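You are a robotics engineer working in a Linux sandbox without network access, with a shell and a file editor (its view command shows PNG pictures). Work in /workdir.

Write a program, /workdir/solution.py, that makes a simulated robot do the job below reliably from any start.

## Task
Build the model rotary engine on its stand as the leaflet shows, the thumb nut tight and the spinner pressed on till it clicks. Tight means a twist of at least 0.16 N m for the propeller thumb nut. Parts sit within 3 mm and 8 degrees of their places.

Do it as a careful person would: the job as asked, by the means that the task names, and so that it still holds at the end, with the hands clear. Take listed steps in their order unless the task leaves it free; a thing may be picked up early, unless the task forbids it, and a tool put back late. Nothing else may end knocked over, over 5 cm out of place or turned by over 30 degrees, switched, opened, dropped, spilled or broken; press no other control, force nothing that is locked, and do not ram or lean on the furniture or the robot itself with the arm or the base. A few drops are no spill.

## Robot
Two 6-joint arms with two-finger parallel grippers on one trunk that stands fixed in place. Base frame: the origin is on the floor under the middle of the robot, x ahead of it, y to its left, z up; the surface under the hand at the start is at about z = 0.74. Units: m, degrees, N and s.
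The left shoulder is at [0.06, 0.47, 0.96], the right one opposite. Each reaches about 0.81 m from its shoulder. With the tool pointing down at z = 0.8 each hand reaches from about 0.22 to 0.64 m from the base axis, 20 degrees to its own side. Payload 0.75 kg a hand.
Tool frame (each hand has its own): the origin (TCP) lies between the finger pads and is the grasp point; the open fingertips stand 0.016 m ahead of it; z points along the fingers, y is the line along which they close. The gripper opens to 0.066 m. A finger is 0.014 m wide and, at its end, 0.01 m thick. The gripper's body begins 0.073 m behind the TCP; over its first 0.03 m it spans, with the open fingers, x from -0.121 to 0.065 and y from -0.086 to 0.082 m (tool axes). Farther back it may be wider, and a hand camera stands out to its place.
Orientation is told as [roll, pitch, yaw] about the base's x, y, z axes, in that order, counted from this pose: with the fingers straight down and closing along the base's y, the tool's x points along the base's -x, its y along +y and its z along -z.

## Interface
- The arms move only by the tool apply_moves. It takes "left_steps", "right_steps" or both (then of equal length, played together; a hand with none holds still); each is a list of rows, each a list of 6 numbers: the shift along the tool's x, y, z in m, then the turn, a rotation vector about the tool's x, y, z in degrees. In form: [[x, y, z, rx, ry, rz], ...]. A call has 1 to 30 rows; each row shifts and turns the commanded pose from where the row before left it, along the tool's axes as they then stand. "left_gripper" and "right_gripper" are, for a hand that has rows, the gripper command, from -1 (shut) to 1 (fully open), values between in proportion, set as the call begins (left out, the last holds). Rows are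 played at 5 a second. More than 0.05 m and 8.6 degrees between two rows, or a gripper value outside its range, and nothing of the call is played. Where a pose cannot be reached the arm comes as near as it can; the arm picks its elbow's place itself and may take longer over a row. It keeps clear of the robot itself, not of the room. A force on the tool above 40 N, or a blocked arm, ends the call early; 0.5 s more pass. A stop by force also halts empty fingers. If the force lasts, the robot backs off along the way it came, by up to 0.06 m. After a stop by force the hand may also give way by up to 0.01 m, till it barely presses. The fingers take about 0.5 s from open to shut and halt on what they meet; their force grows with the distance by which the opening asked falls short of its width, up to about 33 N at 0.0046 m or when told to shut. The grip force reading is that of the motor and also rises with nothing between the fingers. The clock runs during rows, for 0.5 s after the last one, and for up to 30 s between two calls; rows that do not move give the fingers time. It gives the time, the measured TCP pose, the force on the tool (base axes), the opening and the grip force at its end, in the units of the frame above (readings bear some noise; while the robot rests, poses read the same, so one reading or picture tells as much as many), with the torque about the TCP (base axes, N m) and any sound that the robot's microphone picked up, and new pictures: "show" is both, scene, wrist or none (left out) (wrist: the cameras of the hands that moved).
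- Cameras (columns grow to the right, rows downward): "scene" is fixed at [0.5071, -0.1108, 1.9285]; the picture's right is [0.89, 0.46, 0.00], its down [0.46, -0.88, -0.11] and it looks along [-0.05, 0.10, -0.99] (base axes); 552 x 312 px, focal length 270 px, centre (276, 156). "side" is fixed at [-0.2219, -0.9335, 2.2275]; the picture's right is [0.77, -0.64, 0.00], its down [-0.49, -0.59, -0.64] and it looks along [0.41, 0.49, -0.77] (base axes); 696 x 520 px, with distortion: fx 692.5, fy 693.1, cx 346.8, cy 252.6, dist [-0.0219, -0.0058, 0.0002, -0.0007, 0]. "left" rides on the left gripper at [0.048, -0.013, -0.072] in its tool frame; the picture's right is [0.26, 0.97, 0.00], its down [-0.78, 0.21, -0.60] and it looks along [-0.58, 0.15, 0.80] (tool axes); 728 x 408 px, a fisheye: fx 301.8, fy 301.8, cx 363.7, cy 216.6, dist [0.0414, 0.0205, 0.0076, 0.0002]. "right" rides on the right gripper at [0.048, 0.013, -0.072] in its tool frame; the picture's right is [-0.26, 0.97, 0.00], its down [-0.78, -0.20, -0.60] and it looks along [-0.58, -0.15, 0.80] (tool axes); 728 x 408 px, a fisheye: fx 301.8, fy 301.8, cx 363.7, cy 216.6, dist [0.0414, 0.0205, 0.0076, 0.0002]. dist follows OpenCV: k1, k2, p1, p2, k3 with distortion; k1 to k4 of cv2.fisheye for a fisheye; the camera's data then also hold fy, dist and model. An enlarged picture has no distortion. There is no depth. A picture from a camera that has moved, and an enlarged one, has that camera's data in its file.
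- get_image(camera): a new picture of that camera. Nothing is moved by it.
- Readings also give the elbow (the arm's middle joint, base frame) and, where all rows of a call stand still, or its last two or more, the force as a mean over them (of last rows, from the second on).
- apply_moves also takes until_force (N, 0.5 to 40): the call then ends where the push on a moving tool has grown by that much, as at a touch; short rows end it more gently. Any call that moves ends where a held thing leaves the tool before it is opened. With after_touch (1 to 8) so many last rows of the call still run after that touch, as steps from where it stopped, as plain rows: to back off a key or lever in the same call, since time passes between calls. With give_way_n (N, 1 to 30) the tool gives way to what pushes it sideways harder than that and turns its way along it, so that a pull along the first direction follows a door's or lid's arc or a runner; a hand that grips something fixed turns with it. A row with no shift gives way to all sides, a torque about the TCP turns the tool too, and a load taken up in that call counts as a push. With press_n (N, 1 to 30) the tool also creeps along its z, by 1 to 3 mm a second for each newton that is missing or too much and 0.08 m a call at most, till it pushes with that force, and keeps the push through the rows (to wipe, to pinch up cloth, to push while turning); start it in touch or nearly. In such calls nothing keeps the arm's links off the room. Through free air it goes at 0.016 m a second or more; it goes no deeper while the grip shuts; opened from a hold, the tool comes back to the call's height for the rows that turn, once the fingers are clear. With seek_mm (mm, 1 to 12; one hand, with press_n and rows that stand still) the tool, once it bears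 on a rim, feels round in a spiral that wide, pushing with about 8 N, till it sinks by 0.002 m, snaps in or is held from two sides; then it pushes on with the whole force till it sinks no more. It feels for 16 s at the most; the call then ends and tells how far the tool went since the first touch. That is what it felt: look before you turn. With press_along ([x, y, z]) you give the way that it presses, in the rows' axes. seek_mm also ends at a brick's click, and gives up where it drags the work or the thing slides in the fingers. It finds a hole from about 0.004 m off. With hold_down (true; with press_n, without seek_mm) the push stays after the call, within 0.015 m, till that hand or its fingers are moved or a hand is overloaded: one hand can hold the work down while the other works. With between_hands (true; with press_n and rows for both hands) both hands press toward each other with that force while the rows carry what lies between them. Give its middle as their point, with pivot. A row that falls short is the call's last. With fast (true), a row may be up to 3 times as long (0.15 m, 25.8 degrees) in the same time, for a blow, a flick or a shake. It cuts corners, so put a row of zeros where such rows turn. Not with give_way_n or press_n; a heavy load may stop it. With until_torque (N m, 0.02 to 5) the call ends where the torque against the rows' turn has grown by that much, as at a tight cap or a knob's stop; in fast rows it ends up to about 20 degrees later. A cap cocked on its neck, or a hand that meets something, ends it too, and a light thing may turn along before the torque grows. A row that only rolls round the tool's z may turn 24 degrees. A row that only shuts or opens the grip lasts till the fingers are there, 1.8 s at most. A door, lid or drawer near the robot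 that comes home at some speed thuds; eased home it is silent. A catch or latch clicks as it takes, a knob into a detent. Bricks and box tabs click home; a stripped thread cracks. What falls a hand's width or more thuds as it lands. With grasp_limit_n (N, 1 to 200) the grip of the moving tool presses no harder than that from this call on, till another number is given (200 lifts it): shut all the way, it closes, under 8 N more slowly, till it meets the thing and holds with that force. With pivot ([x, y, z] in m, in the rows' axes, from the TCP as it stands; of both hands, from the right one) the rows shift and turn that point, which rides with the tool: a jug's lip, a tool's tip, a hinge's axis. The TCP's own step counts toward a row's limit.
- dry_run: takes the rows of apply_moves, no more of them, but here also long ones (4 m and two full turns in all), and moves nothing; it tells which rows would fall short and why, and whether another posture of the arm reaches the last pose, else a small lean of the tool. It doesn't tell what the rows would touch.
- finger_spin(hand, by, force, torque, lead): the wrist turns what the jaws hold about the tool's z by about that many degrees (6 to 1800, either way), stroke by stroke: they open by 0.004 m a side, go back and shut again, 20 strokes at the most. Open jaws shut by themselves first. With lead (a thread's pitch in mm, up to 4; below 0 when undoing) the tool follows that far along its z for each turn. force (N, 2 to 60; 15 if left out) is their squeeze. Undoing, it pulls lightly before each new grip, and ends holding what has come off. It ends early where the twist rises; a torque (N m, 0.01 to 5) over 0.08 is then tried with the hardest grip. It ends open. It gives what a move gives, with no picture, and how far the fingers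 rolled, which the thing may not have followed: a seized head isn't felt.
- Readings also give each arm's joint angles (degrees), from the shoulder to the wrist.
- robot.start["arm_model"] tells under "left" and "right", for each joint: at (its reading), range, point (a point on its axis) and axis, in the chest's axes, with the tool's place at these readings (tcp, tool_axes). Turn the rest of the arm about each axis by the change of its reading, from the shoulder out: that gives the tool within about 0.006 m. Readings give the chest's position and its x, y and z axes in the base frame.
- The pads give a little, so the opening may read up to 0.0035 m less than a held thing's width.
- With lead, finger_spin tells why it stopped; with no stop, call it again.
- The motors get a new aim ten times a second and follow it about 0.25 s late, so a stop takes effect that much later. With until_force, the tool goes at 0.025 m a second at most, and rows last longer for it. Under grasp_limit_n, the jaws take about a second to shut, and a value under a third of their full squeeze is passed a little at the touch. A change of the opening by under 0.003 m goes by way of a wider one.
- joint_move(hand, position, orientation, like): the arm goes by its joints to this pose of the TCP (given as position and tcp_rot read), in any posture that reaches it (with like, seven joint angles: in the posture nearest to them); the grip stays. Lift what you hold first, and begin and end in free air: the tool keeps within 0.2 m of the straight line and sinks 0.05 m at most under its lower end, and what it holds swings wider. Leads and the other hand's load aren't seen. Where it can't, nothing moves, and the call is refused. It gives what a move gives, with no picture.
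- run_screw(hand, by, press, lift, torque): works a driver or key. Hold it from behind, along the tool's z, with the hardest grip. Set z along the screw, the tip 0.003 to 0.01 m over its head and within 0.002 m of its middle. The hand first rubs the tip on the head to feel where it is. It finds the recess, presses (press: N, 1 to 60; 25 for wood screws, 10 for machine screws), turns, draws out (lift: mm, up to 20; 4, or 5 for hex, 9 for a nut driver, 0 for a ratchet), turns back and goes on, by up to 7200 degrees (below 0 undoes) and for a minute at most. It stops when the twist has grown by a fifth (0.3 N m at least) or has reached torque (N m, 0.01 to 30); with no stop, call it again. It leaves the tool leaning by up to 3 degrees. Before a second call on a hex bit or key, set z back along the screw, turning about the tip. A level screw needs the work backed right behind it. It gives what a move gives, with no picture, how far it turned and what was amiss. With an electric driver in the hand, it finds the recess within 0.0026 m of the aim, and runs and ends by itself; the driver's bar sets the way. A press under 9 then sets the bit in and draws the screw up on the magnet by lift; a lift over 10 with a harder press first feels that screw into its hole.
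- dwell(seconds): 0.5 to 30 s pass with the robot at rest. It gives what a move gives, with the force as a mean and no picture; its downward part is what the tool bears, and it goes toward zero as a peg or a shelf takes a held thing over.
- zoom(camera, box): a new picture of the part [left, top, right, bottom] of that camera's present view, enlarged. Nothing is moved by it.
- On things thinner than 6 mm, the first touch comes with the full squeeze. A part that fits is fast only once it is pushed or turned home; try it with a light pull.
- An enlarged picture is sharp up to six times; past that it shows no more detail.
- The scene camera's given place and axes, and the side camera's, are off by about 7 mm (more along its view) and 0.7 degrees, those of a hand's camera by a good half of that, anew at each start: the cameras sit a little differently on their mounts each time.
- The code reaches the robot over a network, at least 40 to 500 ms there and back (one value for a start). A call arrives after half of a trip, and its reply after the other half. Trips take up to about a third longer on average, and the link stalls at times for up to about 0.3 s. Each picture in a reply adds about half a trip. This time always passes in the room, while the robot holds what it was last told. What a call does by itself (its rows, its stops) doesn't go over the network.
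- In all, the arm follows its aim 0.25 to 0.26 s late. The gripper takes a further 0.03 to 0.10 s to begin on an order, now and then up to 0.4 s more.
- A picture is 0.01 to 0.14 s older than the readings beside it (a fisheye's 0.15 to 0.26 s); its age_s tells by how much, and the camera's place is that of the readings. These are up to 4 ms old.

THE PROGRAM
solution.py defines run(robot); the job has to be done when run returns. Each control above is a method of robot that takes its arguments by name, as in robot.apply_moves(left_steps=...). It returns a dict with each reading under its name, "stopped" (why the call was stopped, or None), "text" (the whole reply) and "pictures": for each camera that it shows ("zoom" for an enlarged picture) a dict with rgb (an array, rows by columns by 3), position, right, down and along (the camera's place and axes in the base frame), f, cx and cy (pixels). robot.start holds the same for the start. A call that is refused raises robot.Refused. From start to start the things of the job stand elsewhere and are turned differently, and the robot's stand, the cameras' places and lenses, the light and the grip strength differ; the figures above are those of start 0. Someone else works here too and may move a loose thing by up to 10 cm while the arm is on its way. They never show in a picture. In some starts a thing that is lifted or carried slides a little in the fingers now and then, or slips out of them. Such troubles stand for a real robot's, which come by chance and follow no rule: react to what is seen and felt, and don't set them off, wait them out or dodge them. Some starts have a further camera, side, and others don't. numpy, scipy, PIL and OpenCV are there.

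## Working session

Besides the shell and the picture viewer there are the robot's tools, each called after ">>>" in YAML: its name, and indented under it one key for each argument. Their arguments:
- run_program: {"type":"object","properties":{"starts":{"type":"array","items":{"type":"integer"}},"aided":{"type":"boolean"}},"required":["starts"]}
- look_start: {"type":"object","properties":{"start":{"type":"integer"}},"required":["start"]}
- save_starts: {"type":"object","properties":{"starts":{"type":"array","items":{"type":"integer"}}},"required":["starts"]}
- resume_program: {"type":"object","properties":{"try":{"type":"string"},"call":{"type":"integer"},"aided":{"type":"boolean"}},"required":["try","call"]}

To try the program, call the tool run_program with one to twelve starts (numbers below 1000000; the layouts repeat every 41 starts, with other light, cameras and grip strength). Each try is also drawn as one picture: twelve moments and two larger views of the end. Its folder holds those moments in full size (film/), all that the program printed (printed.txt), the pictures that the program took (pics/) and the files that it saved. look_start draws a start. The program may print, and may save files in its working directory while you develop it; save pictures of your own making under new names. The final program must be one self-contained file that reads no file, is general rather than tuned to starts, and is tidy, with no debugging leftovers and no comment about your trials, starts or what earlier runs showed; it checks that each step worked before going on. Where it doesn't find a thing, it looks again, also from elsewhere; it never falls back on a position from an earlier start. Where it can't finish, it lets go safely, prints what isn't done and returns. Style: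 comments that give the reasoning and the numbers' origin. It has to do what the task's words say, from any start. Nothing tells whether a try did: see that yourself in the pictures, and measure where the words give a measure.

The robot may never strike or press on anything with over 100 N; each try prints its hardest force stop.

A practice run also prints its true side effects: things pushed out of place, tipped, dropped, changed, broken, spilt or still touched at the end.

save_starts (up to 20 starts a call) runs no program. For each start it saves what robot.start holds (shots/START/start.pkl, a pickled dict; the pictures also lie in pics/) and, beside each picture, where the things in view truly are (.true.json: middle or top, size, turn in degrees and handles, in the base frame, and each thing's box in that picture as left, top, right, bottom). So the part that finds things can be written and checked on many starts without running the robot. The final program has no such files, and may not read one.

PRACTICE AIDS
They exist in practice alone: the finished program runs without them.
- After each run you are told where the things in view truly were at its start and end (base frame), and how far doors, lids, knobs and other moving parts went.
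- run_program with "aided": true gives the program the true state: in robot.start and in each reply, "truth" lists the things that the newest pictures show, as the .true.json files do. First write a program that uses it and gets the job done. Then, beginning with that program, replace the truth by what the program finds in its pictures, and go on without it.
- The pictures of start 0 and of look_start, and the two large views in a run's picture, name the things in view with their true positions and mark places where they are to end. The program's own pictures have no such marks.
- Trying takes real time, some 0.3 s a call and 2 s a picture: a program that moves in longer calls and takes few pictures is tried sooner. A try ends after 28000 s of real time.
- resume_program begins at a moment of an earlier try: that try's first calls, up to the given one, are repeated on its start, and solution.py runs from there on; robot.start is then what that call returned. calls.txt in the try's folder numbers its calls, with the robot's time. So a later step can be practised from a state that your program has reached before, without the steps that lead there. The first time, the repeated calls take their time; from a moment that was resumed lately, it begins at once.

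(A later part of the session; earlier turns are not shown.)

```bash
cd /workdir && cat src/i_plan.py
```

```text
from h_bench import *

# ---------------------------------------------------------------- keeping clear, and choosing grasps

HAND_CLOUDS = {side: Shape().add(body).add(fingers_shape(FULL_OPENING)).cloud(10 * MM) for side, body in BODIES.items()}
FINGER_CORNERS = np.concatenate([solid[3] for solid in FINGER.solids])
BODY_CORNERS = {side: np.concatenate([solid[3] for solid in body.solids]) for side, body in BODIES.items()}


class Obstacles:
    """Points that an arm must keep clear of."""

    def __init__(self, arm, points):
        self.arm, self.points, self.tree = arm, points, cKDTree(points)

    def hand(self, T, opening):
        """The hand's clearance. Body and forearm are known less exactly than the fingers and get a margin."""
        local = apply(inv(T), self.points)
        local = local[np.all(np.abs(local - [-0.03, 0, -0.1]) < [0.125, 0.11, 0.15], 1)]
        folded = np.c_[local[:, 0], np.abs(local[:, 1]) - opening / 2, local[:, 2]]
        wrist = apply(T, -0.2 * Z)
        forearm = wrist + np.outer([0, 0.05, 0.1], unit(self.arm.shoulder + 0.25 * Z - wrist))
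        return min(FINGER.distances(folded).min(initial=0.03), BODIES[self.arm.side].distances(local).min(initial=0.03) - 3 * MM,
                   self.tree.query(forearm)[0].min() - 0.045)

    def approach(self, T, opening, back, rise=0.0):
        """The hand's least clearance on its way to a grasp and away from it, as far as that matters."""
        least = norm((apply(T, BODY_CORNERS[self.arm.side]) - self.arm.shoulder)[:, :2]).min() - 0.11      # to the arm's own foot
        shifts = [0 * Z] + [back + up * MM * way_out(T) for up in (0, 12, 30) if up or back.any()]
        for by in shifts + [share * rise * Z for share in (1 / 3, 2 / 3, 1) if rise]:
            if least > -2 * MM:
                least = min(least, self.hand(shifted(T, by), opening))
        return least

    def squeeze(self, kind, place, grasp):
        """A cost for passing within 12 mm, as the soft arm strays by some millimetres on its way down."""
        least = self.approach(place @ grasp, opening_for(kind, grasp), backing(kind, place, grasp))
        return max(12 * MM - least, 0) / (1.5 * MM) + 10 * (least < 0)


class Space(Obstacles):
    """All that an arm must keep clear of: the bench, the things on it, and maybe the other hand."""

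    def __init__(self, bench, arm, without=(), other=None, more=()):
        clouds = [thing.cloud() for thing in bench.things if thing not in without] + [bench.edge(), *more]
        super().__init__(arm, np.concatenate(clouds + ([apply(other.tool(), HAND_CLOUDS[other.side])] if other else [])))
        self.bench = bench

    def hand(self, T, opening):
        return min(super().hand(T, opening), self.bench.headroom(fingertips(T, opening)).min(),
                   self.bench.headroom(apply(T, BODY_CORNERS[self.arm.side])).min() - 6 * MM)

    def load(self, points):
        return min(self.tree.query(points, distance_upper_bound=0.05)[0].min(), self.bench.headroom(points).min())

    def route(self, goal, opening, load=None, margin=22 * MM):
        """Joint angles that swing the hand to a goal, lifted just enough over whatever stands between.

        load is the points of a held thing in the tool's frame.
        """
        arm = self.arm
        ends = arm.tool(), arm.tool(goal)
        count = int(max(2, norm(gap(*ends)[:3]) / (15 * MM), np.abs(goal - arm.q).max() / (4 * DEG)))
        shares = np.linspace(0, 1, count + 1)
        swing = [arm.q + (goal - arm.q) * share for share in shares]
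        poses = [arm.tool(q) for q in swing]
        heights, way = np.array([T[2, 3] for T in ends]), norm(gap(*ends)[:2])
        for T, share in zip(poses, shares):
            T[2, 3] = heights @ [1 - share, share]
            if load is not None:        # a part is carried low, so that it doesn't fall far if it slips
                T[2, 3] = min(T[2, 3], max(heights.min(), *(heights - 1.2 * way * np.array([share, 1 - share]))))

        def clearance(q):
            T = arm.tool(q)
            points = apply(T, TIP[None] if load is None else load)
            # Loose things may have been moved, so the route also stays above any of them, known or not.
            return min(self.hand(T, opening), self.load(points), points[:, 2].min() - 22 * MM)

        def lifted(i, lift):
            # What this much lift doesn't clear is the leaflet, so from there on the hand also draws back.
            return arm.toward(shifted(poses[i], min(lift, 0.22) * Z - max(lift - 0.22, 0) * X), swing[i])

        # Near its ends a route need be no clearer than they are.
        places = np.array([T[:3, 3] for T in poses])
        needed = np.min([np.full(count + 1, margin)] + [clearance(swing[i]) - 2 * MM + 0.7 * norm(places - places[i])
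                                                        for i in (0, -1)], 0)
        lifts, checked = np.zeros(count + 1), np.full(count + 1, -1.0)
        apart = np.abs(np.arange(count + 1) - np.arange(count + 1)[:, None])
        while np.any(lifts > checked + MM):
            for i in np.nonzero(lifts > checked + MM)[0]:
                while clearance(lifted(i, lifts[i])) < needed[i]:
                    lifts[i] += 15 * MM
                    if lifts[i] > 0.35:
                        raise Trouble('there is no free way for the %s hand' % arm.side)
                checked[i] = lifts[i]
            lifts = (lifts - 15 * MM * apart).max(1)
        # The arm trails its aim and cuts corners, so it rises a step early.
        lifts = np.maximum(lifts, (lifts - 15 * MM * np.maximum(apart - 1, 0)).max(1))
        rise, fall = ([lifted(i, lift) for lift in np.arange(0, lifts[i], 20 * MM)[1:]] for i in (0, count))
        if any(clearance(q) < min(needed[-1], 0) for q in fall):
            raise Trouble('there is no free way down for the %s hand' % arm.side)
        over = [lifted(i, lifts[i]) for i in range(count + 1)]
        return (rise + over[:1] * (2 if rise else 1) + over[1:-1][1::2 if load is None else 1]
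                + over[-1:] * (2 if fall else 1) + fall[::-1] + [goal])


def gripping(tip, axes):
    """The tool's pose with the middle of its fingertips at a point."""
    return pose(tip - axes @ TIP, axes)


def way_out(T):
    """The direction in which open fingers leave a thing: as near to straight up as their plane allows."""
    return unit(Z - T[:3, 1] * T[2, 1])


# Crankcase and cover are no narrower than the opening, so they are taken this far off their middle.
CHORDS = {CRANKCASE: 8 * MM, COVER: 2 * MM}
CYLINDER_LENGTH = 53.5 * MM      # from the flange to the head; the spark plug gives no hold
WIDTHS = {CYLINDER: 20.6 * MM, CRANKCASE: 64 * MM, COVER: 64 * MM}


def backing(kind, T, grasp):
    """At a chord the fingers have no room to spare, so they come down farther out, by this shift, and slide in."""
    return T[:3, :3] @ unit(apply(grasp, TIP) * [1, 1, 0]) * (17 * MM - CHORDS[kind]) if kind in CHORDS else 0 * Z


def endwise(grasp):
    """Whether a grasp takes a cylinder by its two ends. Only so can it be rolled and set down flat."""
    return np.abs(grasp[..., 0, 1]) > 0.8


def width_of(kind):
    return WIDTHS.get(kind, 2 * kind.radius)


def opening_for(kind, grasp=np.eye(4)):
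    """How far the fingers open round a thing. A cylinder that lies askew to them takes more room."""
    if kind is CYLINDER:
        sine = min(abs(grasp[0, 1]), 0.9)
        return min((width_of(kind) + 18 * MM * sine) / np.sqrt(1 - sine ** 2) + 8 * MM, FULL_OPENING)
    return min(width_of(kind) + 11 * MM, FULL_OPENING)


@functools.cache
def grasps_of(kind):
    """All ways to hold a kind, as tool poses in its frame: before the fingers shut, and after. And their costs."""
    found = []
    if kind is CYLINDER:
        for along, depth, pitch, aside, flip in itertools.product((30, 40, 24), (5.5, 3), np.arange(-45, 46, 7.5),
                                                                  np.arange(-135, 136, 7.5), (0, np.pi)):
            R = turn(X * aside * DEG) @ turn(Y * pitch * DEG) @ HAND_DOWN @ turn(Z * flip)
            T, off = gripping((X * along + R[:, 2] * depth) * MM, R), wrap(aside, 45)
            if abs(off) < 20:       # the barrel has eight sides, and rolls till the pads lie on two of them
                found.append((T, spun(-X * off * DEG) @ T, (along != 30) + (depth < 5) + (pitch / 35) ** 2 + (off / 8) ** 2))
        for aside, pitch, quarter in itertools.product(np.arange(-180, 180, 7.5) * DEG, (0, -5, 5), (90 * DEG, -90 * DEG)):
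            R = turn(X * aside) @ turn(Y * pitch * DEG) @ HAND_DOWN @ turn(Z * quarter)
            T = gripping(X * CYLINDER_LENGTH / 2 + R[:, 2] * 6 * MM, R)
            found.append((T, T, 1 + abs(pitch) / 2))
        # At the limit of reach the hand has no choice of direction, and the closing fingers swing the cylinder round.
        for flat, skew, pitch, flip in itertools.product(np.arange(-135, 136, 45) * DEG, (-45, -30, -15, 15, 30, 45),
                                                         (-52, -45, -37, -30, 30, 37, 45, 52), (0, np.pi)):
            before, after = (turn(X * flat) @ turn(Z * angle * DEG) @ turn(Y * pitch * DEG) @ HAND_DOWN @ turn(Z * flip) for angle in (skew, 0))
            found.append((*(gripping((X * 28 + R[:, 2] * 5.5) * MM, R) for R in (before, after)), 8 + abs(skew) / 5 + (pitch / 35) ** 2))
    else:
        # The fingertips stay above spokes; beside the thin washer they go as low as its pedestal lets them.
        clear = {INTAKE: 7, PUSH_RODS: 4.5, WASHER: -1.8, NUT: 4.5}.get(kind, 1.5) * MM
        # Seen from a flat of the nine-sided parts, the flanks at the chord are within 10 degrees of parallel.
        yaws = NINTHS + np.pi if kind in CHORDS else np.arange(0, 360, 10) * DEG
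        yaws = yaws[np.abs(np.cos(yaws)) > 0.85] if kind is PROPELLER else yaws      # well clear of the blades
        below = -np.arange(6, 36, 3)[:, None] * MM * Z
        for yaw, pitch, flip, higher in itertools.product(yaws, np.arange(0, 51, 5) * DEG, (0, np.pi), (0, 2.7 * MM)):
            R = turn(Z * yaw) @ turn(-Y * pitch) @ HAND_DOWN @ turn(Z * flip)
            ahead = -CHORDS[kind] - TIP_WIDTH / 2 * np.cos(pitch) if kind in CHORDS else 6 * MM * np.sin(pitch)
            T = gripping(ahead * radial(yaw) + Z * (clear + higher + TIP_WIDTH / 2 * np.sin(pitch)), R)
            # The hand's own camera should see the shaft past a pipe or a blade.
            hidden = kind.sketch.hides(below, apply(T, EYE), 3 * MM).mean() if kind in (INTAKE, PROPELLER) else 0
            found.append((T, T, (pitch / (45 * DEG)) ** 2 + 0.5 * (flip > 0) + 2 * (higher > 0) + hidden))
    return tuple(map(np.array, zip(*found)))


class Goal:
    """Where a thing may be let go, what that choice costs, and from how high it comes down to there.

    seat is where it then comes to rest. A goal on the bench has the arm and grasp that are to take it on, if any.
    """

    def __init__(self, T, cost=0.0, rise=30 * MM, seat=None, on_bench=False, then=None):
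        self.pose, self.cost, self.rise, self.seat = T, cost, rise, T if seat is None else seat
        self.on_bench, self.then = on_bench, then


Move = collections.namedtuple('Move', 'cost arm grasp goal')


def crossing(arm, poses):
    """A cost for a hand that leans toward the other arm, whose camera is to watch from there."""
    toward_other = unit((arm.shoulder * [1, -1, 1] - poses[..., :3, 3])[..., :2])
    return (np.maximum(-np.sum(poses[..., :2, 2] * toward_other, -1) - 0.1, 0) / 0.2) ** 2


def slant(poses):
    """A cost for a hand that leans over the bench, and most for fingers that close on a slant: the lower one has no room."""
    sine, upright = np.abs(poses[..., 2, 1]), -poses[..., 2, 2]
    return np.where((sine < 0.45) & (upright > 0.4), (sine / 0.25) ** 2 + 2 * (1 - upright), np.inf)


def fingertips(T, opening):
    tips = FINGER_CORNERS + Y * opening / 2
    return apply(T, np.r_[tips, tips * [1, -1, 1]])


def choose(bench, arms, thing, goals, held=None, picking=True, limit=30.0):
    """The cheapest move of a thing to a goal with both ends in reach and clear; None if there is none.

    held is the grasp already made, if any; picking False leaves aside how the thing lies now.
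    """
    kind = thing.kind
    open_grasps, grasps, costs = grasps_of(kind) if held is None else (held[None], held[None], np.zeros(1))
    if kind is CYLINDER and not picking and held is None:
        costs = costs + 2 * np.abs(lean_of(grasps)) / (45 * DEG)        # it would have to be rolled on the mat first
    if kind is CYLINDER and goals and not goals[0].on_bench:
        costs = np.where(np.abs(open_grasps[:, 0, 1]) > 0.2, np.inf, costs)     # only a square grasp serves for a slot
    picking, options = picking and held is None, []
    costs = costs + bench.whim * np.random.default_rng(bench.setbacks).random(len(costs))
    for a, arm in enumerate(arms):
        first = costs + (arm.strain(thing.pose @ open_grasps) + slant(thing.pose @ open_grasps) if picking else 0)
        usable = np.nonzero(first < limit)[0]
        for m, goal in enumerate(goals):
            places = goal.pose @ grasps[usable]
            total = first[usable] + goal.cost + (slant(places) if goal.on_bench else crossing(arm, places))
            keep = total < limit
            places, total = places[keep], total[keep] + arm.strain(places[keep])
            places[:, 2, 3] += goal.rise
            total += arm.strain(places)
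            options.append(np.c_[total, np.tile([a, m], (len(total), 1)), usable[keep]][total < limit])
    options = np.concatenate(options + [np.zeros((0, 4))])
    # Of the thing itself, only spokes and blades are in the hand's way.
    outer = thing.cloud()[(norm(kind.cloud[:, :2]) > kind.radius + 5 * MM) & (kind is not CYLINDER)]
    spaces, known = {arm: Space(bench, arm, [thing], more=[outer] * picking) for arm in bench.arms}, {}
    built = np.concatenate([part.cloud() for part in bench.things if part.placed] + [-Z[None]])
    model, finished = ({arm: Obstacles(arm, points) for arm in bench.arms} for points in (built, finished_model(bench)))

    def room(arm, place, grasp, rise=0):
        T = place @ grasp
        key = arm, rise, tuple(np.round(T[:3].ravel(), 3))
        if key not in known:
            known[key] = spaces[arm].approach(T, opening_for(kind, grasp), backing(kind, place, grasp), rise)
        return known[key]

    @functools.cache
    def squeeze(arm, number):
        return model[arm].squeeze(kind, thing.pose, open_grasps[number])

    best = None
    for cost, *index in options[np.argsort(options[:, 0])]:
        if best and cost >= best.cost or len(known) > 3000:
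            break
        arm, goal, number = arms[int(index[0])], copy.copy(goals[int(index[1])]), int(index[2])
        cost += squeeze(arm, number) if picking and not thing.placed else 0
        if (best and cost >= best.cost or picking and room(arm, thing.pose, open_grasps[number]) < 0.5 * MM
                or goal.then and room(goal.then.arm, goal.seat, goal.then.grasp) < 0.5 * MM):
            continue
        if goal.on_bench:       # fingertips that reach below the thing must let it go a little above the mat
            fall = max(0.6 * MM - fingertips(goal.pose @ grasps[number], opening_for(kind, grasps[number]))[:, 2].min(), 0)
            goal.pose, cost = shifted(goal.pose, Z * fall), cost + fall / (2 * MM)
        left = room(arm, goal.pose, grasps[number], goal.rise)
        if left > (0.3 * MM if held is None else -1.5 * MM):
            # The grasp will turn out a little otherwise than planned, so a close fit at the model costs more.
            cost += finished[arm].squeeze(kind, goal.pose, grasps[number]) if goal.on_bench else 1.5 * max(2.5 - left / MM, 0)
            cost += model[goal.then.arm].squeeze(kind, goal.seat, goal.then.grasp) if goal.then else 0
            if best is None or cost < best.cost:
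                best = Move(cost, arm, open_grasps[number], goal)
    if best: log('  choose', kind.name, best.arm.side, 'cost %.1f' % best.cost, ('end ' * int(endwise(best.grasp)) + 'lean %.0f' % (lean_of(best.grasp) / DEG)) * (kind is CYLINDER), 'z', best.grasp[:3, 2], 'tip', np.round(apply(best.grasp, TIP) / MM), 'at', np.round(best.goal.pose[:3, 3] / MM), 'roll %.0f' % (roll_of(best.goal.pose) / DEG), len(known), level=1 + (not picking and held is None or limit == 8))  #dev
    return best


def roll_of(T):
    """How far a lying cylinder is rolled from having its post up."""
    return np.arctan2(T[..., 2, 1], T[..., 2, 2])


def spots(bench, thing, wanted=(), count=200):
    """Goals on free parts of the mat, the cheaper the nearer they bring a thing to one of the moves wanted."""
    kind = thing.kind
    others = cKDTree(np.concatenate([other.cloud() for other in bench.things if other is not thing] + [bench.reserved])[:, :2])
    x, y = np.meshgrid(*[np.arange(0.025 - size, size - 0.02, 0.02) for size in MAT_SIZE / 2])
    places = bench.middle + np.c_[x.ravel(), y.ravel(), 0 * x.ravel()]
    # Spokes and blades may overhang the mat, but not the hub.
    hub = 28 * MM if kind is CYLINDER else kind.radius
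    places = places[(others.query(places[:, :2])[0] > min(kind.radius, 20 * MM) + 15 * MM) & bench.on_mat(places, hub + 4 * MM)]
    outline = kind.cloud[np.unique(np.floor(kind.cloud[:, :2] / (6 * MM)), axis=0, return_index=True)[1]] - kind.middle
    poses, costs = [], []
    # A cylinder rests on any flat of its eight-sided barrel.
    for roll in np.arange(-90, 91, 45) * DEG if kind is CYLINDER else [0]:
        for yaw in np.arange(0, 360, 30 if kind.fold < 2 else 15) * DEG:
            R = turn(Z * yaw) @ turn(X * roll)
            points = places[:, None] + outline @ R.T + Z * (kind.height if kind is CYLINDER else kind.height / 2)
            room = others.query(points[..., :2], distance_upper_bound=0.04)[0].min(1).clip(0, 0.04)
            free = (room > 8 * MM) & (bench.headroom(points + 10 * MM * (X + Z)).min(1) > 0) & ~bench.overshadowed(points, 8 * MM)
            for place, gap_left in zip(places[free], room[free]):
                poses.append(pose(place - R @ kind.middle + Z * (kind.height if kind is CYLINDER else kind.height / 2), R))
                costs.append(2 * (1 - gap_left / 0.04) ** 2 + 2 * norm(place - thing.middle))
    if not poses:
        return []
    poses, costs = np.array(poses), np.array(costs)
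    direct = np.array([move.arm.strain(poses @ move.grasp) + slant(poses @ move.grasp) for move in wanted] or [0 * costs])
    onward = direct + np.array([[move.cost] for move in wanted] or 0)
    if wanted:
        # Where one step is not enough, the other hand's side needs another, and so does each 45 degrees of roll.
        onward = np.minimum(onward, [move.cost + 10 + 8 * (kind is CYLINDER) * np.abs(roll_of(poses) + lean_of(move.grasp)) / (45 * DEG)
                                     + 10 * np.maximum(norm((poses[:, :3, 3] - move.arm.shoulder)[:, :2]) - 0.5, 0) for move in wanted])
    costs = costs + onward.min(0)
    # Each roll and each stretch of the mat keeps its share, since the cheapest may be out of the first arm's reach.
    groups = np.round(roll_of(poses) / (45 * DEG)) * 100 + np.floor((poses[:, 1, 3] - bench.middle[1]) / 0.11)
    rank = np.zeros(len(poses))
    for group in np.unique(groups):
        members = np.nonzero(groups == group)[0]
        rank[members[np.argsort(costs[members])]] = np.arange(len(members))
    goals = []
    for i in np.argsort(costs + 1.5 * rank)[:count]:
        next_move = np.argmin(onward[:, i])
        then = wanted[next_move] if wanted and direct[next_move, i] < 10 else None
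        goals.append(Goal(poses[i], costs[i], 25 * MM, on_bench=True, then=then))
    return goals


def lean_of(grasp):
    """How far a grasp is rolled about a cylinder's axis."""
    return np.arctan2(grasp[..., 1, 2], -grasp[..., 2, 2])


def seats_on_shaft(bench, kind):
    """The places of a disc. Where the hand would meet the shaft, it may slide the last bit by itself."""
    goals = []
    for yaw in NINTHS[::3] if kind.fold == 3 else np.arange(0, 360, 10) * DEG:
        seat = bench.stand.pose @ pose(Z * kind.seat, turn(Z * yaw))
        # The propeller's blades should not hang over what is still to be fetched.
        places = np.abs([apply(inv(seat), thing.middle)[:2] for thing in bench.loose() if thing.kind is not PROPELLER] or [[1, 1]])
        shade = 60 * np.maximum(0.11 - norm(np.maximum(places - [0.13, 0], 0)).min(), 0) * (kind is PROPELLER)
        for slide in np.array([0, 4, 8, 16, 28]) * MM:
            if slide < 5 * MM or kind.seat + slide < (ROD_TOP - 15) * MM:
                goals.append(Goal(shifted(seat, Z * slide), shade + slide / (5 * MM), (SHAFT_TOP + 12) * MM - kind.seat - slide, seat))
    return goals


def slot_pose(crankcase, slot):
    """A cylinder's place: its flange in the middle of the slot's play, and on the slot's floor."""
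    return crankcase @ spun(Z * NINTHS[slot]) @ pose(np.array([25.05, 0, 12]) * MM)


def finished_model(bench):
    """Points on the model as it will stand, up to the push rods; the propeller is turned out of the way."""
    stand = bench.stand.pose
    seats = {kind: stand @ pose(Z * kind.seat) for kind in (INTAKE, CRANKCASE, PUSH_RODS)}
    parts = [(STAND, stand), *seats.items()] + [(CYLINDER, slot_pose(seats[CRANKCASE], slot)) for slot in range(9)]
    return np.concatenate([apply(T, kind.cloud[::2]) for kind, T in parts])


def shut_in(bench, arms, thing):
    """Whether the finished model would leave the hands only much worse ways to take a thing than they have now."""
    bare = copy.copy(bench)
    bare.things = [bench.stand]
    open_grasps, _, costs = grasps_of(thing.kind)
    poses, first = thing.pose @ open_grasps, None
    spaces = [(Space(bare, arm), Obstacles(arm, finished_model(bench))) for arm in arms]
    costs = np.array([costs + arm.strain(poses) + slant(poses) for arm in arms])
    for a, number in zip(*np.unravel_index(np.argsort(costs, None)[:600], costs.shape)):
        grasp, cost, (now, later) = open_grasps[number], costs[a, number], spaces[a]
        if not np.isfinite(cost) or first is not None and cost > first + 5:
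            break
        if now.approach(poses[number], opening_for(thing.kind, grasp), backing(thing.kind, thing.pose, grasp)) > 0.5 * MM:
            first = cost if first is None else first
            if cost + later.squeeze(thing.kind, thing.pose, grasp) < first + 5:
                return False
    return first is not None


def slot_goal(crankcase, slot):
    return Goal(slot_pose(crankcase.pose, slot), 0, 24 * MM)


def slot_order(bench, arms, crankcase):
    """The order in which to fill the slots: a hand that must lean sideways needs the slot on that side still empty."""
    model, spare = [thing for thing in bench.things if thing.placed], Thing(CYLINDER, pose(Z), None)

    @functools.cache
    def cost(slot, before, after):
        if not (before and after) and cost(slot, True, True) < 1.5:
            return cost(slot, True, True)
        trial = copy.copy(bench)
        trial.things = model + [Thing(CYLINDER, slot_pose(crankcase.pose, (slot + step) % 9), None)
                                for step, filled in ((-1, before), (1, after), (-2, before), (2, after)) if filled]
        move = choose(trial, arms, spare, [slot_goal(crankcase, slot)], picking=False)
        return move.cost if move else 100

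    # later[i] says that slot i comes after slot i - 1; round the circle they can't all agree.
    later = min((later for later in itertools.product((False, True), repeat=9) if 0 < sum(later) < 9),
                key=lambda later: sum(cost(i, later[i], not later[(i + 1) % 9]) for i in range(9)))
    order = []
    while len(order) < 9:
        ready = [i for i in range(9) if i not in order and (not later[i] or (i - 1) % 9 in order)
                 and (later[(i + 1) % 9] or (i + 1) % 9 in order)]
        order.append(max(ready, key=lambda i: cost(i, True, True)))
    log('slots', [(i, round(heading(slot_pose(crankcase.pose, i)) / DEG), round(cost(i, later[i], not later[(i + 1) % 9]), 1)) for i in order])  #dev
    return order
```

```bash
cd /workdir && cat src/a_geom.py src/d_shape.py
```

```text
import collections
import copy
import functools
import itertools
import re

import cv2
import numpy as np
from scipy.spatial import ConvexHull, cKDTree
from scipy.spatial.transform import Rotation

MM = 0.001
DEG = np.pi / 180
X, Y, Z = np.eye(3)
HOOKS = {}  #dev
def log(*a, **k): HOOKS.get('log', print)(*a, **k)  #dev
def show(*a, **k): HOOKS.get('show', lambda *a, **k: 0)(*a, **k)  #dev
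U = np.r_[[MM] * 3, [DEG] * 3]  #dev


# ---------------------------------------------------------------- poses and cameras

def pose(position=(0, 0, 0), axes=None):
    """A 4 x 4 matrix from a position and a 3 x 3 matrix whose columns are the axes."""
    T = np.eye(4)
    T[:3, 3] = position
    if axes is not None:
        T[:3, :3] = axes
    return T


def turn(vector):
    """The 3 x 3 matrix of a rotation vector."""
    return cv2.Rodrigues(np.asarray(vector, float).reshape(3))[0]


def turn_of(R):
    """The rotation vector of a pose or a 3 x 3 matrix."""
    return Rotation.from_matrix(R[:3, :3]).as_rotvec()


def spun(vector):
    """The pose that only turns."""
    return pose(axes=turn(vector))


def inv(T):
    return pose(-T[:3, :3].T @ T[:3, 3], T[:3, :3].T)


def apply(T, points):
    return np.asarray(points) @ T[:3, :3].T + T[:3, 3]


def shifted(T, by):
    """The pose moved along the outer frame's axes."""
    return pose(T[:3, 3] + by, T[:3, :3])


def gap(A, B):
    """What takes pose A to pose B: the shift and the rotation vector, in the outer frame."""
    return np.r_[B[:3, 3] - A[:3, 3], turn_of(B[:3, :3] @ A[:3, :3].T)]


def nudged(T, by):
    """The pose moved by a gap."""
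    return pose(T[:3, 3] + by[:3], turn(by[3:]) @ T[:3, :3])


def norm(v):
    return np.linalg.norm(v, axis=-1)


def unit(v):
    v = np.asarray(v, float)
    return v / np.maximum(norm(v), 1e-12)[..., None]


def wrap(angle, period=2 * np.pi):
    return (angle + period / 2) % period - period / 2


def heading(T):
    """The direction of a pose's x axis, seen from above."""
    return np.arctan2(T[1, 0], T[0, 0])


def radial(angle):
    return np.stack([np.cos(angle), np.sin(angle), np.zeros_like(angle)], -1)


def camera_pose(picture):
    """The pose that a picture's data give; its axes are the picture's right, down and along."""
    u, _, vt = np.linalg.svd(np.column_stack([picture[k] for k in ('right', 'down', 'along')]))
    return pose(picture['position'], u @ vt)


def to_pixels(picture, points):
    """Where points in a camera's frame lie in its whole picture, with the lens's distortion."""
    p = np.asarray(points, float).reshape(-1, 3)
    r = np.maximum(np.hypot(p[:, 0], p[:, 1]), 1e-9)
    if picture.get('model') == 'fisheye':
        t = np.arctan2(r, p[:, 2])
        k = picture['dist']
        scale = t * (1 + k[0] * t ** 2 + k[1] * t ** 4 + k[2] * t ** 6 + k[3] * t ** 8) / r
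    else:
        scale = 1 / np.maximum(p[:, 2], 1e-3)
        if picture.get('model') == 'radial':
            s = np.minimum(r * scale, 1.5) ** 2
            scale = scale * (1 + picture['dist'][0] * s + picture['dist'][1] * s ** 2)
    return p[:, :2] * scale[:, None] * picture['f'] + [picture['cx'], picture['cy']]
from c_arm import *

# ---------------------------------------------------------------- edge models, and fitting them to pictures


def square_to(axis):
    """Two unit vectors square to an axis and to each other."""
    u = unit(np.cross(axis, Y if abs(axis[1]) < 0.9 else X))
    return u, np.cross(axis, u)


class Shape:
    """A thing as the camera sees it: its sharp edges, its round flanks, and convex solids that hide what is behind.

    The methods that build it take millimetres.
    """

    def __init__(self):
        self.points, self.tangents, self.weights = np.zeros((0, 3)), np.zeros((0, 3)), np.zeros(0)
        self.flanks = []        # both ends, both radii, weight
        self.solids = []        # planes (outward normal, offset), middle, radius, corners

    def _edge(self, points, tangents, weight):
        self.points = np.r_[self.points, points * MM]
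        self.tangents = np.r_[self.tangents, unit(tangents)]
        self.weights = np.r_[self.weights, np.full(len(points), weight)]

    def circle(self, centre, radius, axis=Z, weight=1.0, count=None):
        count = count or int(np.clip(4 * radius, 16, 120))
        u, v = square_to(axis)
        a = (np.arange(count)[:, None] + 0.5) * 2 * np.pi / count
        self._edge(centre + radius * (u * np.cos(a) + v * np.sin(a)), v * np.cos(a) - u * np.sin(a), weight)

    def lines(self, corners, closed=False, weight=1.0, spacing=1.2):
        corners = np.asarray(corners, float)
        for a, b in zip(corners, np.roll(corners, -1, 0) if closed else corners[1:]):
            count = max(1, int(norm(b - a) / spacing))
            self._edge(a + np.outer((np.arange(count) + 0.5) / count, b - a), np.tile(b - a, (count, 1)), weight)

    def solid(self, corners):
        corners = np.asarray(corners, float) * MM
        planes = np.unique(np.round(ConvexHull(corners).equations, 6), axis=0)
        middle = (corners.min(0) + corners.max(0)) / 2
        self.solids.append((planes, middle, norm(corners - middle).max(), corners))

    def round(self, a, b, radius, radius_b=None, rims=(1.0, 1.0), flank=1.0, solid=True):
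        """A cylinder or cone from a to b; rims and flank are the weights of its edges."""
        a, b = np.asarray(a, float), np.asarray(b, float)
        radii, axis = (radius, radius if radius_b is None else radius_b), unit(b - a)
        for end, r, weight in zip((a, b), radii, rims):
            if weight:
                self.circle(end, r, axis, weight)
        if flank:
            self.flanks.append((a * MM, b * MM, radii[0] * MM, radii[1] * MM, flank))
        if solid:
            u, v = square_to(axis)
            angles = np.linspace(0, 2 * np.pi, 8 if radius < 5 else 16 if radius < 15 else 32, endpoint=False)[:, None]
            ring = u * np.cos(angles) + v * np.sin(angles)
            self.solid(np.r_[a + radii[0] * ring, b + radii[1] * ring])

    def block(self, low, high, weight=1.0):
        corners = np.array([[x, y, z] for x in (low[0], high[0]) for y in (low[1], high[1]) for z in (low[2], high[2])])
        for i in range(8):
            for bit in (1, 2, 4):
                if weight and not i & bit:
                    self.lines(corners[[i, i | bit]], weight=weight)
        self.solid(corners)

    def add(self, other, T=np.eye(4), edges=True):
        """Takes in another shape at a pose; without its edges it only hides things."""
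        R = T[:3, :3]
        if edges:
            self.points = np.r_[self.points, apply(T, other.points)]
            self.tangents = np.r_[self.tangents, other.tangents @ R.T]
            self.weights = np.r_[self.weights, other.weights]
            self.flanks += [(apply(T, a), apply(T, b), *rest) for a, b, *rest in other.flanks]
        for planes, middle, radius, corners in other.solids:
            normals = planes[:, :3] @ R.T
            self.solids.append((np.c_[normals, planes[:, 3] - normals @ T[:3, 3]], apply(T, middle), radius,
                                apply(T, corners)))
        return self

    def cloud(self, spacing=2.5 * MM):
        """Points spread over the solids' outer faces."""
        points = []
        for *_, corners in self.solids:
            for a, b, c in corners[ConvexHull(corners).simplices]:
                n = int(max(norm(a - b), norm(b - c), norm(c - a)) / spacing) + 1
                i, j = np.triu_indices(n + 1)
                points.append(a + np.outer(i / n, b - a) + np.outer(1 - j / n, c - a))
        points = np.concatenate(points)
        points = points[np.argsort(-norm(points - points.mean(0)))]      # of near neighbours, keep the outermost
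        points = points[np.unique(np.floor(points / spacing), axis=0, return_index=True)[1]]
        return points[self.distances(points) > -1 * MM]

    def distances(self, points, beyond=0.03):
        """How far each point lies outside the solids, at the least; below zero inside."""
        distance = np.full(len(points), beyond)
        for planes, middle, radius, _ in self.solids:
            offset = points - middle
            near = np.nonzero(np.einsum('ij,ij->i', offset, offset) < (radius + beyond) ** 2)[0]
            if len(near):
                distance[near] = np.minimum(distance[near], (planes[:, :3] @ points[near].T + planes[:, 3:]).max(0))
        return distance

    def outline(self, eye):
        """Points, tangents and weights of all edges, with the flanks as they are seen from a point."""
        points, tangents, weights = [self.points], [self.tangents], [self.weights]
        for a, b, ra, rb, weight in self.flanks:
            length = norm(b - a)
            axis = (b - a) / length
            height = (eye - a) @ axis
            out = eye - a - height * axis
            cosine = (ra + (rb - ra) * height / length) / max(norm(out), 1e-6)
            if abs(cosine) < 0.95:
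                count = int(np.clip(length / (1.5 * MM), 2, 24))
                for sign in (1, -1):
                    n = cosine * unit(out) + sign * np.sqrt(1 - cosine ** 2) * np.cross(axis, unit(out))
                    run = b + rb * n - a - ra * n
                    points.append(a + ra * n + np.outer((np.arange(count) + 0.5) / count, run))
                    tangents.append(np.tile(unit(run), (count, 1)))
                    weights.append(np.full(count, weight))
        return np.concatenate(points), np.concatenate(tangents), np.concatenate(weights)

    def hides(self, points, eye, grown=-0.12 * MM):
        """Which points are hidden from the eye by the solids, each grown by a margin."""
        hidden = np.zeros(len(points), bool)
        to_eye = eye - points
        way = unit(to_eye)
        for planes, middle, radius, _ in self.solids:
            near = np.nonzero(~hidden & (norm(np.cross(middle - points, way)) < radius + grown))[0]
            if len(near):
                start = points[near] @ planes[:, :3].T + planes[:, 3] - grown
                rate = to_eye[near] @ planes[:, :3].T
                cut = -start / np.where(np.abs(rate) < 1e-12, 1e-12, rate)
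                enters, leaves = np.where(rate < 0, cut, 0).max(1), np.where(rate >= 0, cut, 1).min(1)
                hidden[near] = np.maximum(enters, 0) < np.minimum(leaves, 1)
        return hidden


def seen_edges(view, shape, T, cover=None):
    """The edges of a shape at pose T in the camera's frame that the picture can show.

    cover is a shape in the camera's frame that may hide some of them.
    """
    eye = inv(T)[:3, 3]
    points, tangents, weights = shape.outline(eye)
    keep = np.nonzero(view.inside(view.project(apply(T, points)), 3) & (apply(T, points)[:, 2] > 0.02)
                      & (norm(np.cross(tangents, unit(points - eye))) > 0.2))[0]
    keep = keep[~shape.hides(points[keep], eye)]
    if cover is not None:
        keep = keep[~cover.hides(apply(T, points[keep]), np.zeros(3), 0.0)]
    return points[keep], tangents[keep], weights[keep]


def edge_pixels(view, T, points, tangents):
    """The edge points in the picture, and the unit normals of the edges there."""
    p = apply(T, points)
    pixels = view.project(p)
    along = unit(view.project(p + 1e-4 * tangents @ T[:3, :3].T) - pixels)
    return pixels, along[:, ::-1] * [-1, 1]


def edges_near(view, pixels, normals, reach):
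    """For each point, the offsets and strengths (0 to 1) of up to three edges within reach along its normal."""
    level = int(np.clip(np.log2(reach / 6), 0, 3))
    scale, steps = 2 ** level, int(np.ceil(reach / 2 ** level)) + 1
    grid = ((pixels + 0.5) / scale - 0.5)[:, None] + normals[:, None] * np.arange(-steps, steps + 1)[:, None]
    gx, gy, light = view.slopes_at(level, grid)
    nx, ny = normals.T[:, :, None, None]
    across, along = norm(gx * nx + gy * ny), norm(gy * nx - gx * ny)
    left, middle, right = across[:, :-2], across[:, 1:-1], across[:, 2:]
    peak = (middle > left) & (middle >= right) & (along[:, 1:-1] < 0.6 * middle)
    strength = np.where(peak, middle ** 2 / (middle ** 2 + (EDGE_SLOPE * light[:, 1:-1]) ** 2 + 1e-9), 0)
    offset = np.arange(1 - steps, steps) + 0.5 * (left - right) / np.minimum(left - 2 * middle + right, -1e-9)
    best = np.argsort(-strength, 1)[:, :3]
    return np.take_along_axis(offset, best, 1) * scale, np.take_along_axis(strength, best, 1)


EDGE_SLOPE = 0.03       # change of log brightness per pixel at which an edge counts half


def edge_terms(view, T, edges, found, width):
    """Normal equations that pull a shape at T (camera frame) onto the edges found, and the weight that fits."""
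    points, _, weights = edges
    pixels, normals, offsets, strengths = found
    p = apply(T, points)
    misses = np.sum((view.project(p) - pixels) * normals, 1)[:, None] - offsets
    votes = strengths / (1 + (misses / width) ** 2) ** 2
    best = np.argmax(votes, 1)[:, None]
    miss, vote = np.take_along_axis(misses, best, 1)[:, 0], np.take_along_axis(votes, best, 1)[:, 0] * weights
    slope = np.c_[normals, -np.sum(normals * p[:, :2], 1) / p[:, 2]] * (view.f / p[:, 2:])
    J = np.c_[slope, np.cross(p - T[:3, 3], slope)]
    # Neighbouring points share their errors, so each counts as no better than a pixel.
    w = vote / max(width, 1.0) ** 2
    return (J.T * w) @ J, (J.T * w) @ miss, vote


def fit_shape(view, shape, T, spread, reach=3 * MM, cover=None, prior=None):
    """Refines the pose T of a shape in the camera's frame.

    spread is the 6 x 6 covariance of the prior (T unless given), reach how far off T may be.
    Returns the pose, the information that the picture gave, and the share of the edges that was found.
    """
    prior, firm = T if prior is None else prior, np.linalg.inv(spread)
    pixel = norm(T[:3, 3]) / view.f
    least = max(4.0, 0.6 * MM / pixel)
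    reach = max(reach / pixel, least)
    while True:
        edges = seen_edges(view, shape, T, cover)
        if len(edges[0]) < 12:
            return T, np.zeros((6, 6)), 0.0
        pixels, normals = edge_pixels(view, T, *edges[:2])
        found = (pixels, normals, *edges_near(view, pixels, normals, reach))
        for width in np.array([0.6, 0.45, 0.3, 0.25]) * reach:
            H, g, vote = edge_terms(view, T, edges, found, width)
            T = nudged(T, -np.linalg.solve(H + firm, g + firm @ gap(prior, T)))
        if reach <= least:
            return T, H, edge_terms(view, T, edges, found, least / 2)[2].sum() / edges[2].sum()
        reach = max(reach * 0.5, least)


def shares_shifted(view, shape, T, shifts, pitch, cover=None):
    """For each of many shifts of a shape, a pitch apart, the share of its edges that lie right on one in the picture."""
    points, tangents, weights = seen_edges(view, shape, T, cover)
    if len(points) < 12:
        return np.zeros(len(shifts))
    thin = slice(None, None, len(points) // 400 + 1)
    nx, ny = edge_pixels(view, T, points[thin], tangents[thin])[1].T[..., None]
    points = apply(T, points[thin])
    level = int(np.clip(np.log2(1.05 * pitch * view.f / norm(points.mean(0))), 0, 3))
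    grid = (view.project(points + shifts[:, None]) + 0.5) / 2 ** level - 0.5
    gx, gy, light = view.slopes_at(level, grid)
    across, along = np.sum((gx * nx + gy * ny) ** 2, -1), np.sum((gy * nx - gx * ny) ** 2, -1)
    return across / (across + 3 * along + (EDGE_SLOPE * light) ** 2 + 1e-9) @ weights[thin] / weights[thin].sum()


def share_seen(view, shape, T, width=1 * MM, cover=None):
    """The share of a shape's edges that the picture shows within about this width, without any fitting."""
    edges = seen_edges(view, shape, T, cover)
    if len(edges[0]) < 12:
        return 0.0
    pixels, normals = edge_pixels(view, T, *edges[:2])
    width = max(width * view.f / norm(T[:3, 3]), 2.0)
    offsets, strengths = edges_near(view, pixels, normals, 2 * width)
    return (strengths / (1 + (offsets / width) ** 2) ** 2).max(1) @ edges[2] / edges[2].sum()


def spread_of(shift, lean, axes=np.eye(3)):
    """A pose covariance from spreads along and about three axes (the columns)."""
    B = np.kron(np.eye(2), axes)
    return B @ np.diag(np.r_[np.broadcast_to(shift, 3), np.broadcast_to(lean, 3)] ** 2) @ B.T
```

```bash
cd /workdir && sed -n 282,318p src/j_hands.py && cat src/f_survey.py && sed -n 1,175p src/g_find.py
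```

```text
    def pick(self, arm, thing, grasp):
        self.grasp(arm, thing, grasp)
        self.shift(arm, 35 * MM * Z, still=2)
        # The fingers have centred the thing between them.
        self.grip = shifted(self.grip, -Y * apply(self.grip @ grasp, TIP)[1])
        self.find_grip([arm.zoom_on(extent(self.carried(), 12 * MM))], True)

    def carried(self):
        """The held thing, at the pose that the readings and the grip give."""
        self.held.pose = self.holder.tool() @ self.grip
        return self.held

    def tool_for(self, T):
        """The tool's pose that brings the held thing to a pose."""
        return T @ inv(self.grip)

    def occluders(self, view, without=None):
        """What may hide something from a view: the model so far, and the other arm's hand."""
        shapes = [(part.kind.sketch, part.pose) for part in self.bench.things if part.placed and part is not without]
        arm = self.arms[view.side == 'right']
        return shapes + [(fingers_shape(arm.opening), arm.tool()), (BODIES[arm.side], arm.tool())]

    def find_grip(self, views, new=False):
        """Measures where the thing lies between the fingers. Says whether the pictures showed it well.

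        It may have slid along the pads or tipped between them, so a poor fit leads to a wider search.
        """
        tool, kind, expected = self.holder.tool(), self.held.kind, self.carried().pose
        others = [self.occluders(view) for view in views]

        def fitted(T, reaches):
            trial = Thing(kind, T, None)
            for reach in reaches:
                trial.spread = spread_of([reach, 0.8 * MM, reach], np.array([3, 4, 2]) * DEG, tool[:3, :3])
                trial.share = np.mean([trial.measure(view, reach, hiding, kind.shape if reach < 1.1 * MM else None)
                                       for view, hiding in zip(views, others)])
            return trial
from e_parts import *

# ---------------------------------------------------------------- the first look round

TABLE = -9 * MM                         # the table's top against the mat's
MAT_SIZE = np.array([0.36, 0.86])
MAT_HEIGHT = 0.749                      # "about 0.74" and the mat's thickness; the grid then tells it exactly


def hand_down(position, yaw=0.0, pitch=0.0):
    return pose(position, turn(Z * yaw) @ turn(-Y * pitch) @ HAND_DOWN)


def find_mat(pictures):
    """The middle of the mat, roughly, from the room's cameras: where a box of its size holds most green."""
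    pitch = 0.01
    x, y = np.arange(-0.1, 1.1, pitch), np.arange(-1.0, 1.0, pitch)
    points = np.stack(np.broadcast_arrays(x[:, None], y, MAT_HEIGHT), -1)
    votes = np.zeros(points.shape[:2], np.float32)
    for picture in pictures:
        pixels = to_pixels(picture, apply(inv(camera_pose(picture)), points)).reshape(*votes.shape, 2)
        green = is_mat(cv2.blur(picture['rgb'], (3, 3))).astype(np.float32)
        votes += cv2.remap(green - 0.3, pixels.astype(np.float32), None, cv2.INTER_LINEAR)
    score = cv2.blur(votes, tuple(int(n) | 1 for n in MAT_SIZE[::-1] / pitch))
    i, j = np.unravel_index(np.argmax(score), score.shape)
    return np.array([x[i], y[j], 0]) if score[i, j] > 0.2 else None


def wide_view(arm):
    """The open space ahead of the fingers, about 50 degrees across."""
    return arm.zoom([205, 0, 485, 280] if arm.side == 'right' else [243, 0, 523, 280])
from f_survey import *

# ---------------------------------------------------------------- finding things in pictures

# Colours against the mat's in the same picture, which takes out the light and the camera's cast:
# log(red / green), log(blue / green), their spreads, and the range of log(green).
COLOURS = {'steel': (0.28, 0.21, 0.10, 0.10, 0.15, 1.5), 'dark': (0.28, 0.20, 0.10, 0.10, -3, -0.2),
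           'grey': (0.28, 0.22, 0.13, 0.13, -3, 1.5), 'paper': (0.28, 0.17, 0.10, 0.12, 0.2, 1.5),
           'red': (1.0, 0.09, 0.22, 0.12, -1.2, 0.3), 'copper': (0.85, -0.36, 0.18, 0.2, -0.9, 0.5),
           'wood': (0.72, -0.03, 0.22, 0.15, -0.9, 0.35), 'brass': (0.42, -0.7, 0.15, 0.3, -0.4, 1.0),
           'bright brass': (0.36, -0.52, 0.17, 0.32, -0.5, 1.2), 'pine': (0.52, -0.25, 0.10, 0.14, -0.2, 0.8),
           'mirrored mat': (0.05, 0.08, 0.25, 0.25, -3, -0.95)}
MAT_COLOUR = np.array([100.0, 128.0, 101.0])       # for a picture with no mat in it


def likeness(view, rgb, colour):
    """How well pixels of a view match a named colour, from 0 to 1. Polished metal may glare white."""
    if not hasattr(view, 'mat_colour'):
        pixels = view.rgb[::4, ::4].reshape(-1, 3)
        green = pixels[is_mat(pixels)]
        view.mat_colour = np.median(green, 0) if len(green) > 500 else MAT_COLOUR
    tone = np.log((rgb + 4.0) / (view.mat_colour + 4))
    u, v, du, dv, low, high = COLOURS[colour]
    light = tone[..., 1]
    match = np.exp(-0.5 * (((tone[..., 0] - light - u) / du) ** 2 + ((tone[..., 2] - light - v) / dv) ** 2
                           + ((light - np.clip(light, low, high)) / 0.15) ** 2))
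    return np.maximum(match, 0.6 * (rgb[..., :2].min(-1) > 240)) if colour == 'steel' or 'brass' in colour else match


# The polished spinner mirrors the mat at its rim, and shows best by the lamps' glints, which fade outward.
GLINT_HEIGHT, GLINT_RINGS = 18 * MM, (2, 6, 10.5)


def glint(rings):
    """A score from the log brightness on those three rings."""
    return 2 * np.minimum(rings[0] - rings[1], 1.5 * (rings[1] - rings[2]))


def own_fingers(view):
    """The fingers in the camera's frame."""
    if not hasattr(view, 'fingers'):
        view.fingers = Shape().add(fingers_shape(view.opening), inv(view.pose) @ view.tool, edges=False)
    return view.fingers


def cover_of(view, others):
    """All that may hide a thing, in the camera's frame: the fingers, and other shapes, each given with its pose."""
    cover = Shape().add(own_fingers(view))
    for shape, T in others:
        cover.add(shape, inv(view.pose) @ T, edges=False)
    return cover


def shows(view, points):
    """Which points are in the picture and clear of the fingers."""
    p = apply(inv(view.pose), points)
    return view.inside(view.project(p), 2) & (p[:, 2] > 0.02) & ~own_fingers(view).hides(p, np.zeros(3), 2 * MM)


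def colours_at(view, points):
    pixels = np.clip(view.project(apply(inv(view.pose), points)), 0, view.size - 1).astype(int)
    return view.rgb[pixels[:, 1], pixels[:, 0]]


class Thing:
    """A thing's pose in the mat's frame, with its covariance."""

    def __init__(self, kind, T, spread):
        self.kind, self.pose, self.spread = kind, T, spread
        self.share, self.placed = 0.0, False

    @property
    def middle(self):
        return apply(self.pose, self.kind.middle)

    @property
    def tilt(self):
        return np.arccos(np.clip(self.pose[2, 2], -1, 1))

    def cloud(self):
        return apply(self.pose, self.kind.cloud)

    def measure(self, view, reach=3 * MM, others=(), shape=None, about=None):
        """Takes in one picture, as a Kalman filter does. Returns the share of the edges found.

        about is the middle of what the picture shows of the thing.
        """
        to_camera, cover = inv(view.pose), cover_of(view, others)
        about = self.middle if about is None else about
        # What a single picture gets wrong, however sharp it is: depth and lean most of all.
        ray, lever = about - view.pose[:3, 3], np.eye(6)
        lever[:3, 3:] = np.cross(np.eye(3), about - self.pose[:3, 3])
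        own = lever @ spread_of([0.15 * MM, 0.15 * MM, self.kind.blur * norm(ray)], np.array([0.6, 0.6, 0.25]) * DEG,
                                np.column_stack([*square_to(unit(ray)), unit(ray)])) @ lever.T
        B, prior = np.kron(np.eye(2), to_camera[:3, :3]), self.spread + own + view.doubt
        T, H, share = fit_shape(view, shape or self.kind.sketch, to_camera @ self.pose, B @ prior @ B.T, reach, cover)
        gain = self.spread @ np.linalg.inv(prior)
        learnt = prior - np.linalg.inv(np.linalg.inv(prior) + B.T @ H @ B)
        self.pose = nudged(self.pose, gain @ gap(self.pose, view.pose @ T))
        self.spread = self.spread - gain @ learnt @ gain.T
        return share

    def slide_to_fit(self, views, others, ways, reach, pull=0.03):
        """Tries shifts along one or two ways, and makes the one at which the pictures show most of the edges.

        A shift by the whole reach must gain the share pull.
        """
        pitch = max(MM / 3, reach / 27)
        shifts = np.array(list(itertools.product(np.arange(-reach, reach + pitch / 3, pitch), repeat=len(ways)))) @ ways
        shares = np.mean([shares_shifted(view, self.kind.sketch, inv(view.pose) @ self.pose, shifts @ view.pose[:3, :3],
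                                         pitch, cover_of(view, hiding)) for view, hiding in zip(views, others)], 0)
        self.pose = shifted(self.pose, shifts[np.argmax(shares - pull * (norm(shifts) / reach) ** 2)])
        best = np.argmax(shares); log('   slid', shifts[best] / MM, '%.2f next %.2f' % (shares[best], shares[norm(shifts - shifts[best]) > 1.5 * MM].max()), level=2)  #dev

    def seen(self, views, T=None, width=1 * MM, shape=None, others=None):
        """The share of its edges that the pictures show. others gives for each of them what else may hide it."""
        T, shape = self.pose if T is None else T, shape or self.kind.sketch
        covers = map(cover_of, views, others) if others else map(own_fingers, views)
        return np.mean([share_seen(view, shape, inv(view.pose) @ T, width, cover) for view, cover in zip(views, covers)])

    def fit(self, views, reach=4 * MM):
        """Fits to several pictures, coarsely and then finely, and notes how much of the thing they show."""
        spread = self.spread
        for step in (reach, reach / 2):
            self.spread = spread
            for view in views:
                self.measure(view, step)
        self.share = self.seen(views, width=0.8 * MM)
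        return self

    def colour_match(self, views):
        kind = self.kind
        if kind is SPINNER:     # its edges are faint, so a good glint counts for more than a full match
            circle = apply(self.pose, Z * GLINT_HEIGHT) + np.multiply.outer(GLINT_RINGS, radial(np.arange(24) * 15 * DEG)) * MM
            rings = [[np.log(colours_at(view, points)[:, 2] + 20.0).mean() for points in circle] for view in views]
            return np.clip(4 * glint(np.mean(rings, 0)), 0, 1.6)
        radius = {RING: 0.8, PEG: 0.3}.get(kind, 0.6) * kind.radius
        points = apply(self.pose, radius * radial(np.arange(36) * 10 * DEG) + Z * kind.height)
        match = np.mean([np.percentile(likeness(view, colours_at(view, points), kind.colour), 65) for view in views])
        return min(1.0, 0.2 + 1.3 * match)


class Plan:
    """A view flattened onto a level plane, a millimetre to the pixel, for sliding templates over."""

    HEIGHT = 10 * MM

    def __init__(self, view, low, high):
        self.view = view
        rays = view.rays(view.size * [[0, 0], [0, 1], [1, 0], [1, 1]]) @ view.pose[:3, :3].T
        corners = view.pose[:2, 3] + rays[:, :2] * (view.pose[2, 3] - self.HEIGHT) / np.maximum(-rays[:, 2:], 0.4)
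        self.origin = np.maximum(corners.min(0), low)
        count = np.maximum((np.minimum(corners.max(0), high) - self.origin) / MM, 8).astype(int)
        points = np.stack(np.broadcast_arrays(*np.ix_(*map(np.arange, count)), 0), -1) * MM + [*self.origin, self.HEIGHT]
        coarse = points[::4, ::4]
        valid = shows(view, coarse.reshape(-1, 3)).reshape(coarse.shape[:2]).astype(np.float32)
        self.valid = cv2.erode(cv2.resize(valid, tuple(count[::-1])), np.ones((5, 5), np.uint8))
        blur = max(0.4 * view.f * MM / view.pose[2, 3], 0.5)
        self.rgb = cv2.remap(cv2.GaussianBlur(view.rgb, (0, 0), blur),
                             view.project(apply(inv(view.pose), points)).astype(np.float32), None, cv2.INTER_LINEAR)
        light = np.log(self.rgb.astype(np.float32) + 20)
        gx, gy = (cv2.Sobel(light, -1, i, 1 - i, scale=1 / 8) for i in (0, 1))
        power = (gx ** 2 + gy ** 2).sum(2) + 0.08 ** 2
        # Edges by twice their direction, so that dark on light and light on dark agree.
        self.edges = [part.sum(2) / power * self.valid for part in (gx ** 2 - gy ** 2, 2 * gx * gy)]

    def mean(self, field, kernel):
        return cv2.filter2D(field, -1, (kernel / np.abs(kernel).sum()).astype(np.float32), borderType=cv2.BORDER_CONSTANT)

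    def colour(self, name):
        return likeness(self.view, self.rgb, name).astype(np.float32) * self.valid

    def round_score(self, kind):
        radius = kind.radius / MM
        x, y = np.mgrid[(slice(-int(radius) - 8, int(radius) + 9),) * 2]
```

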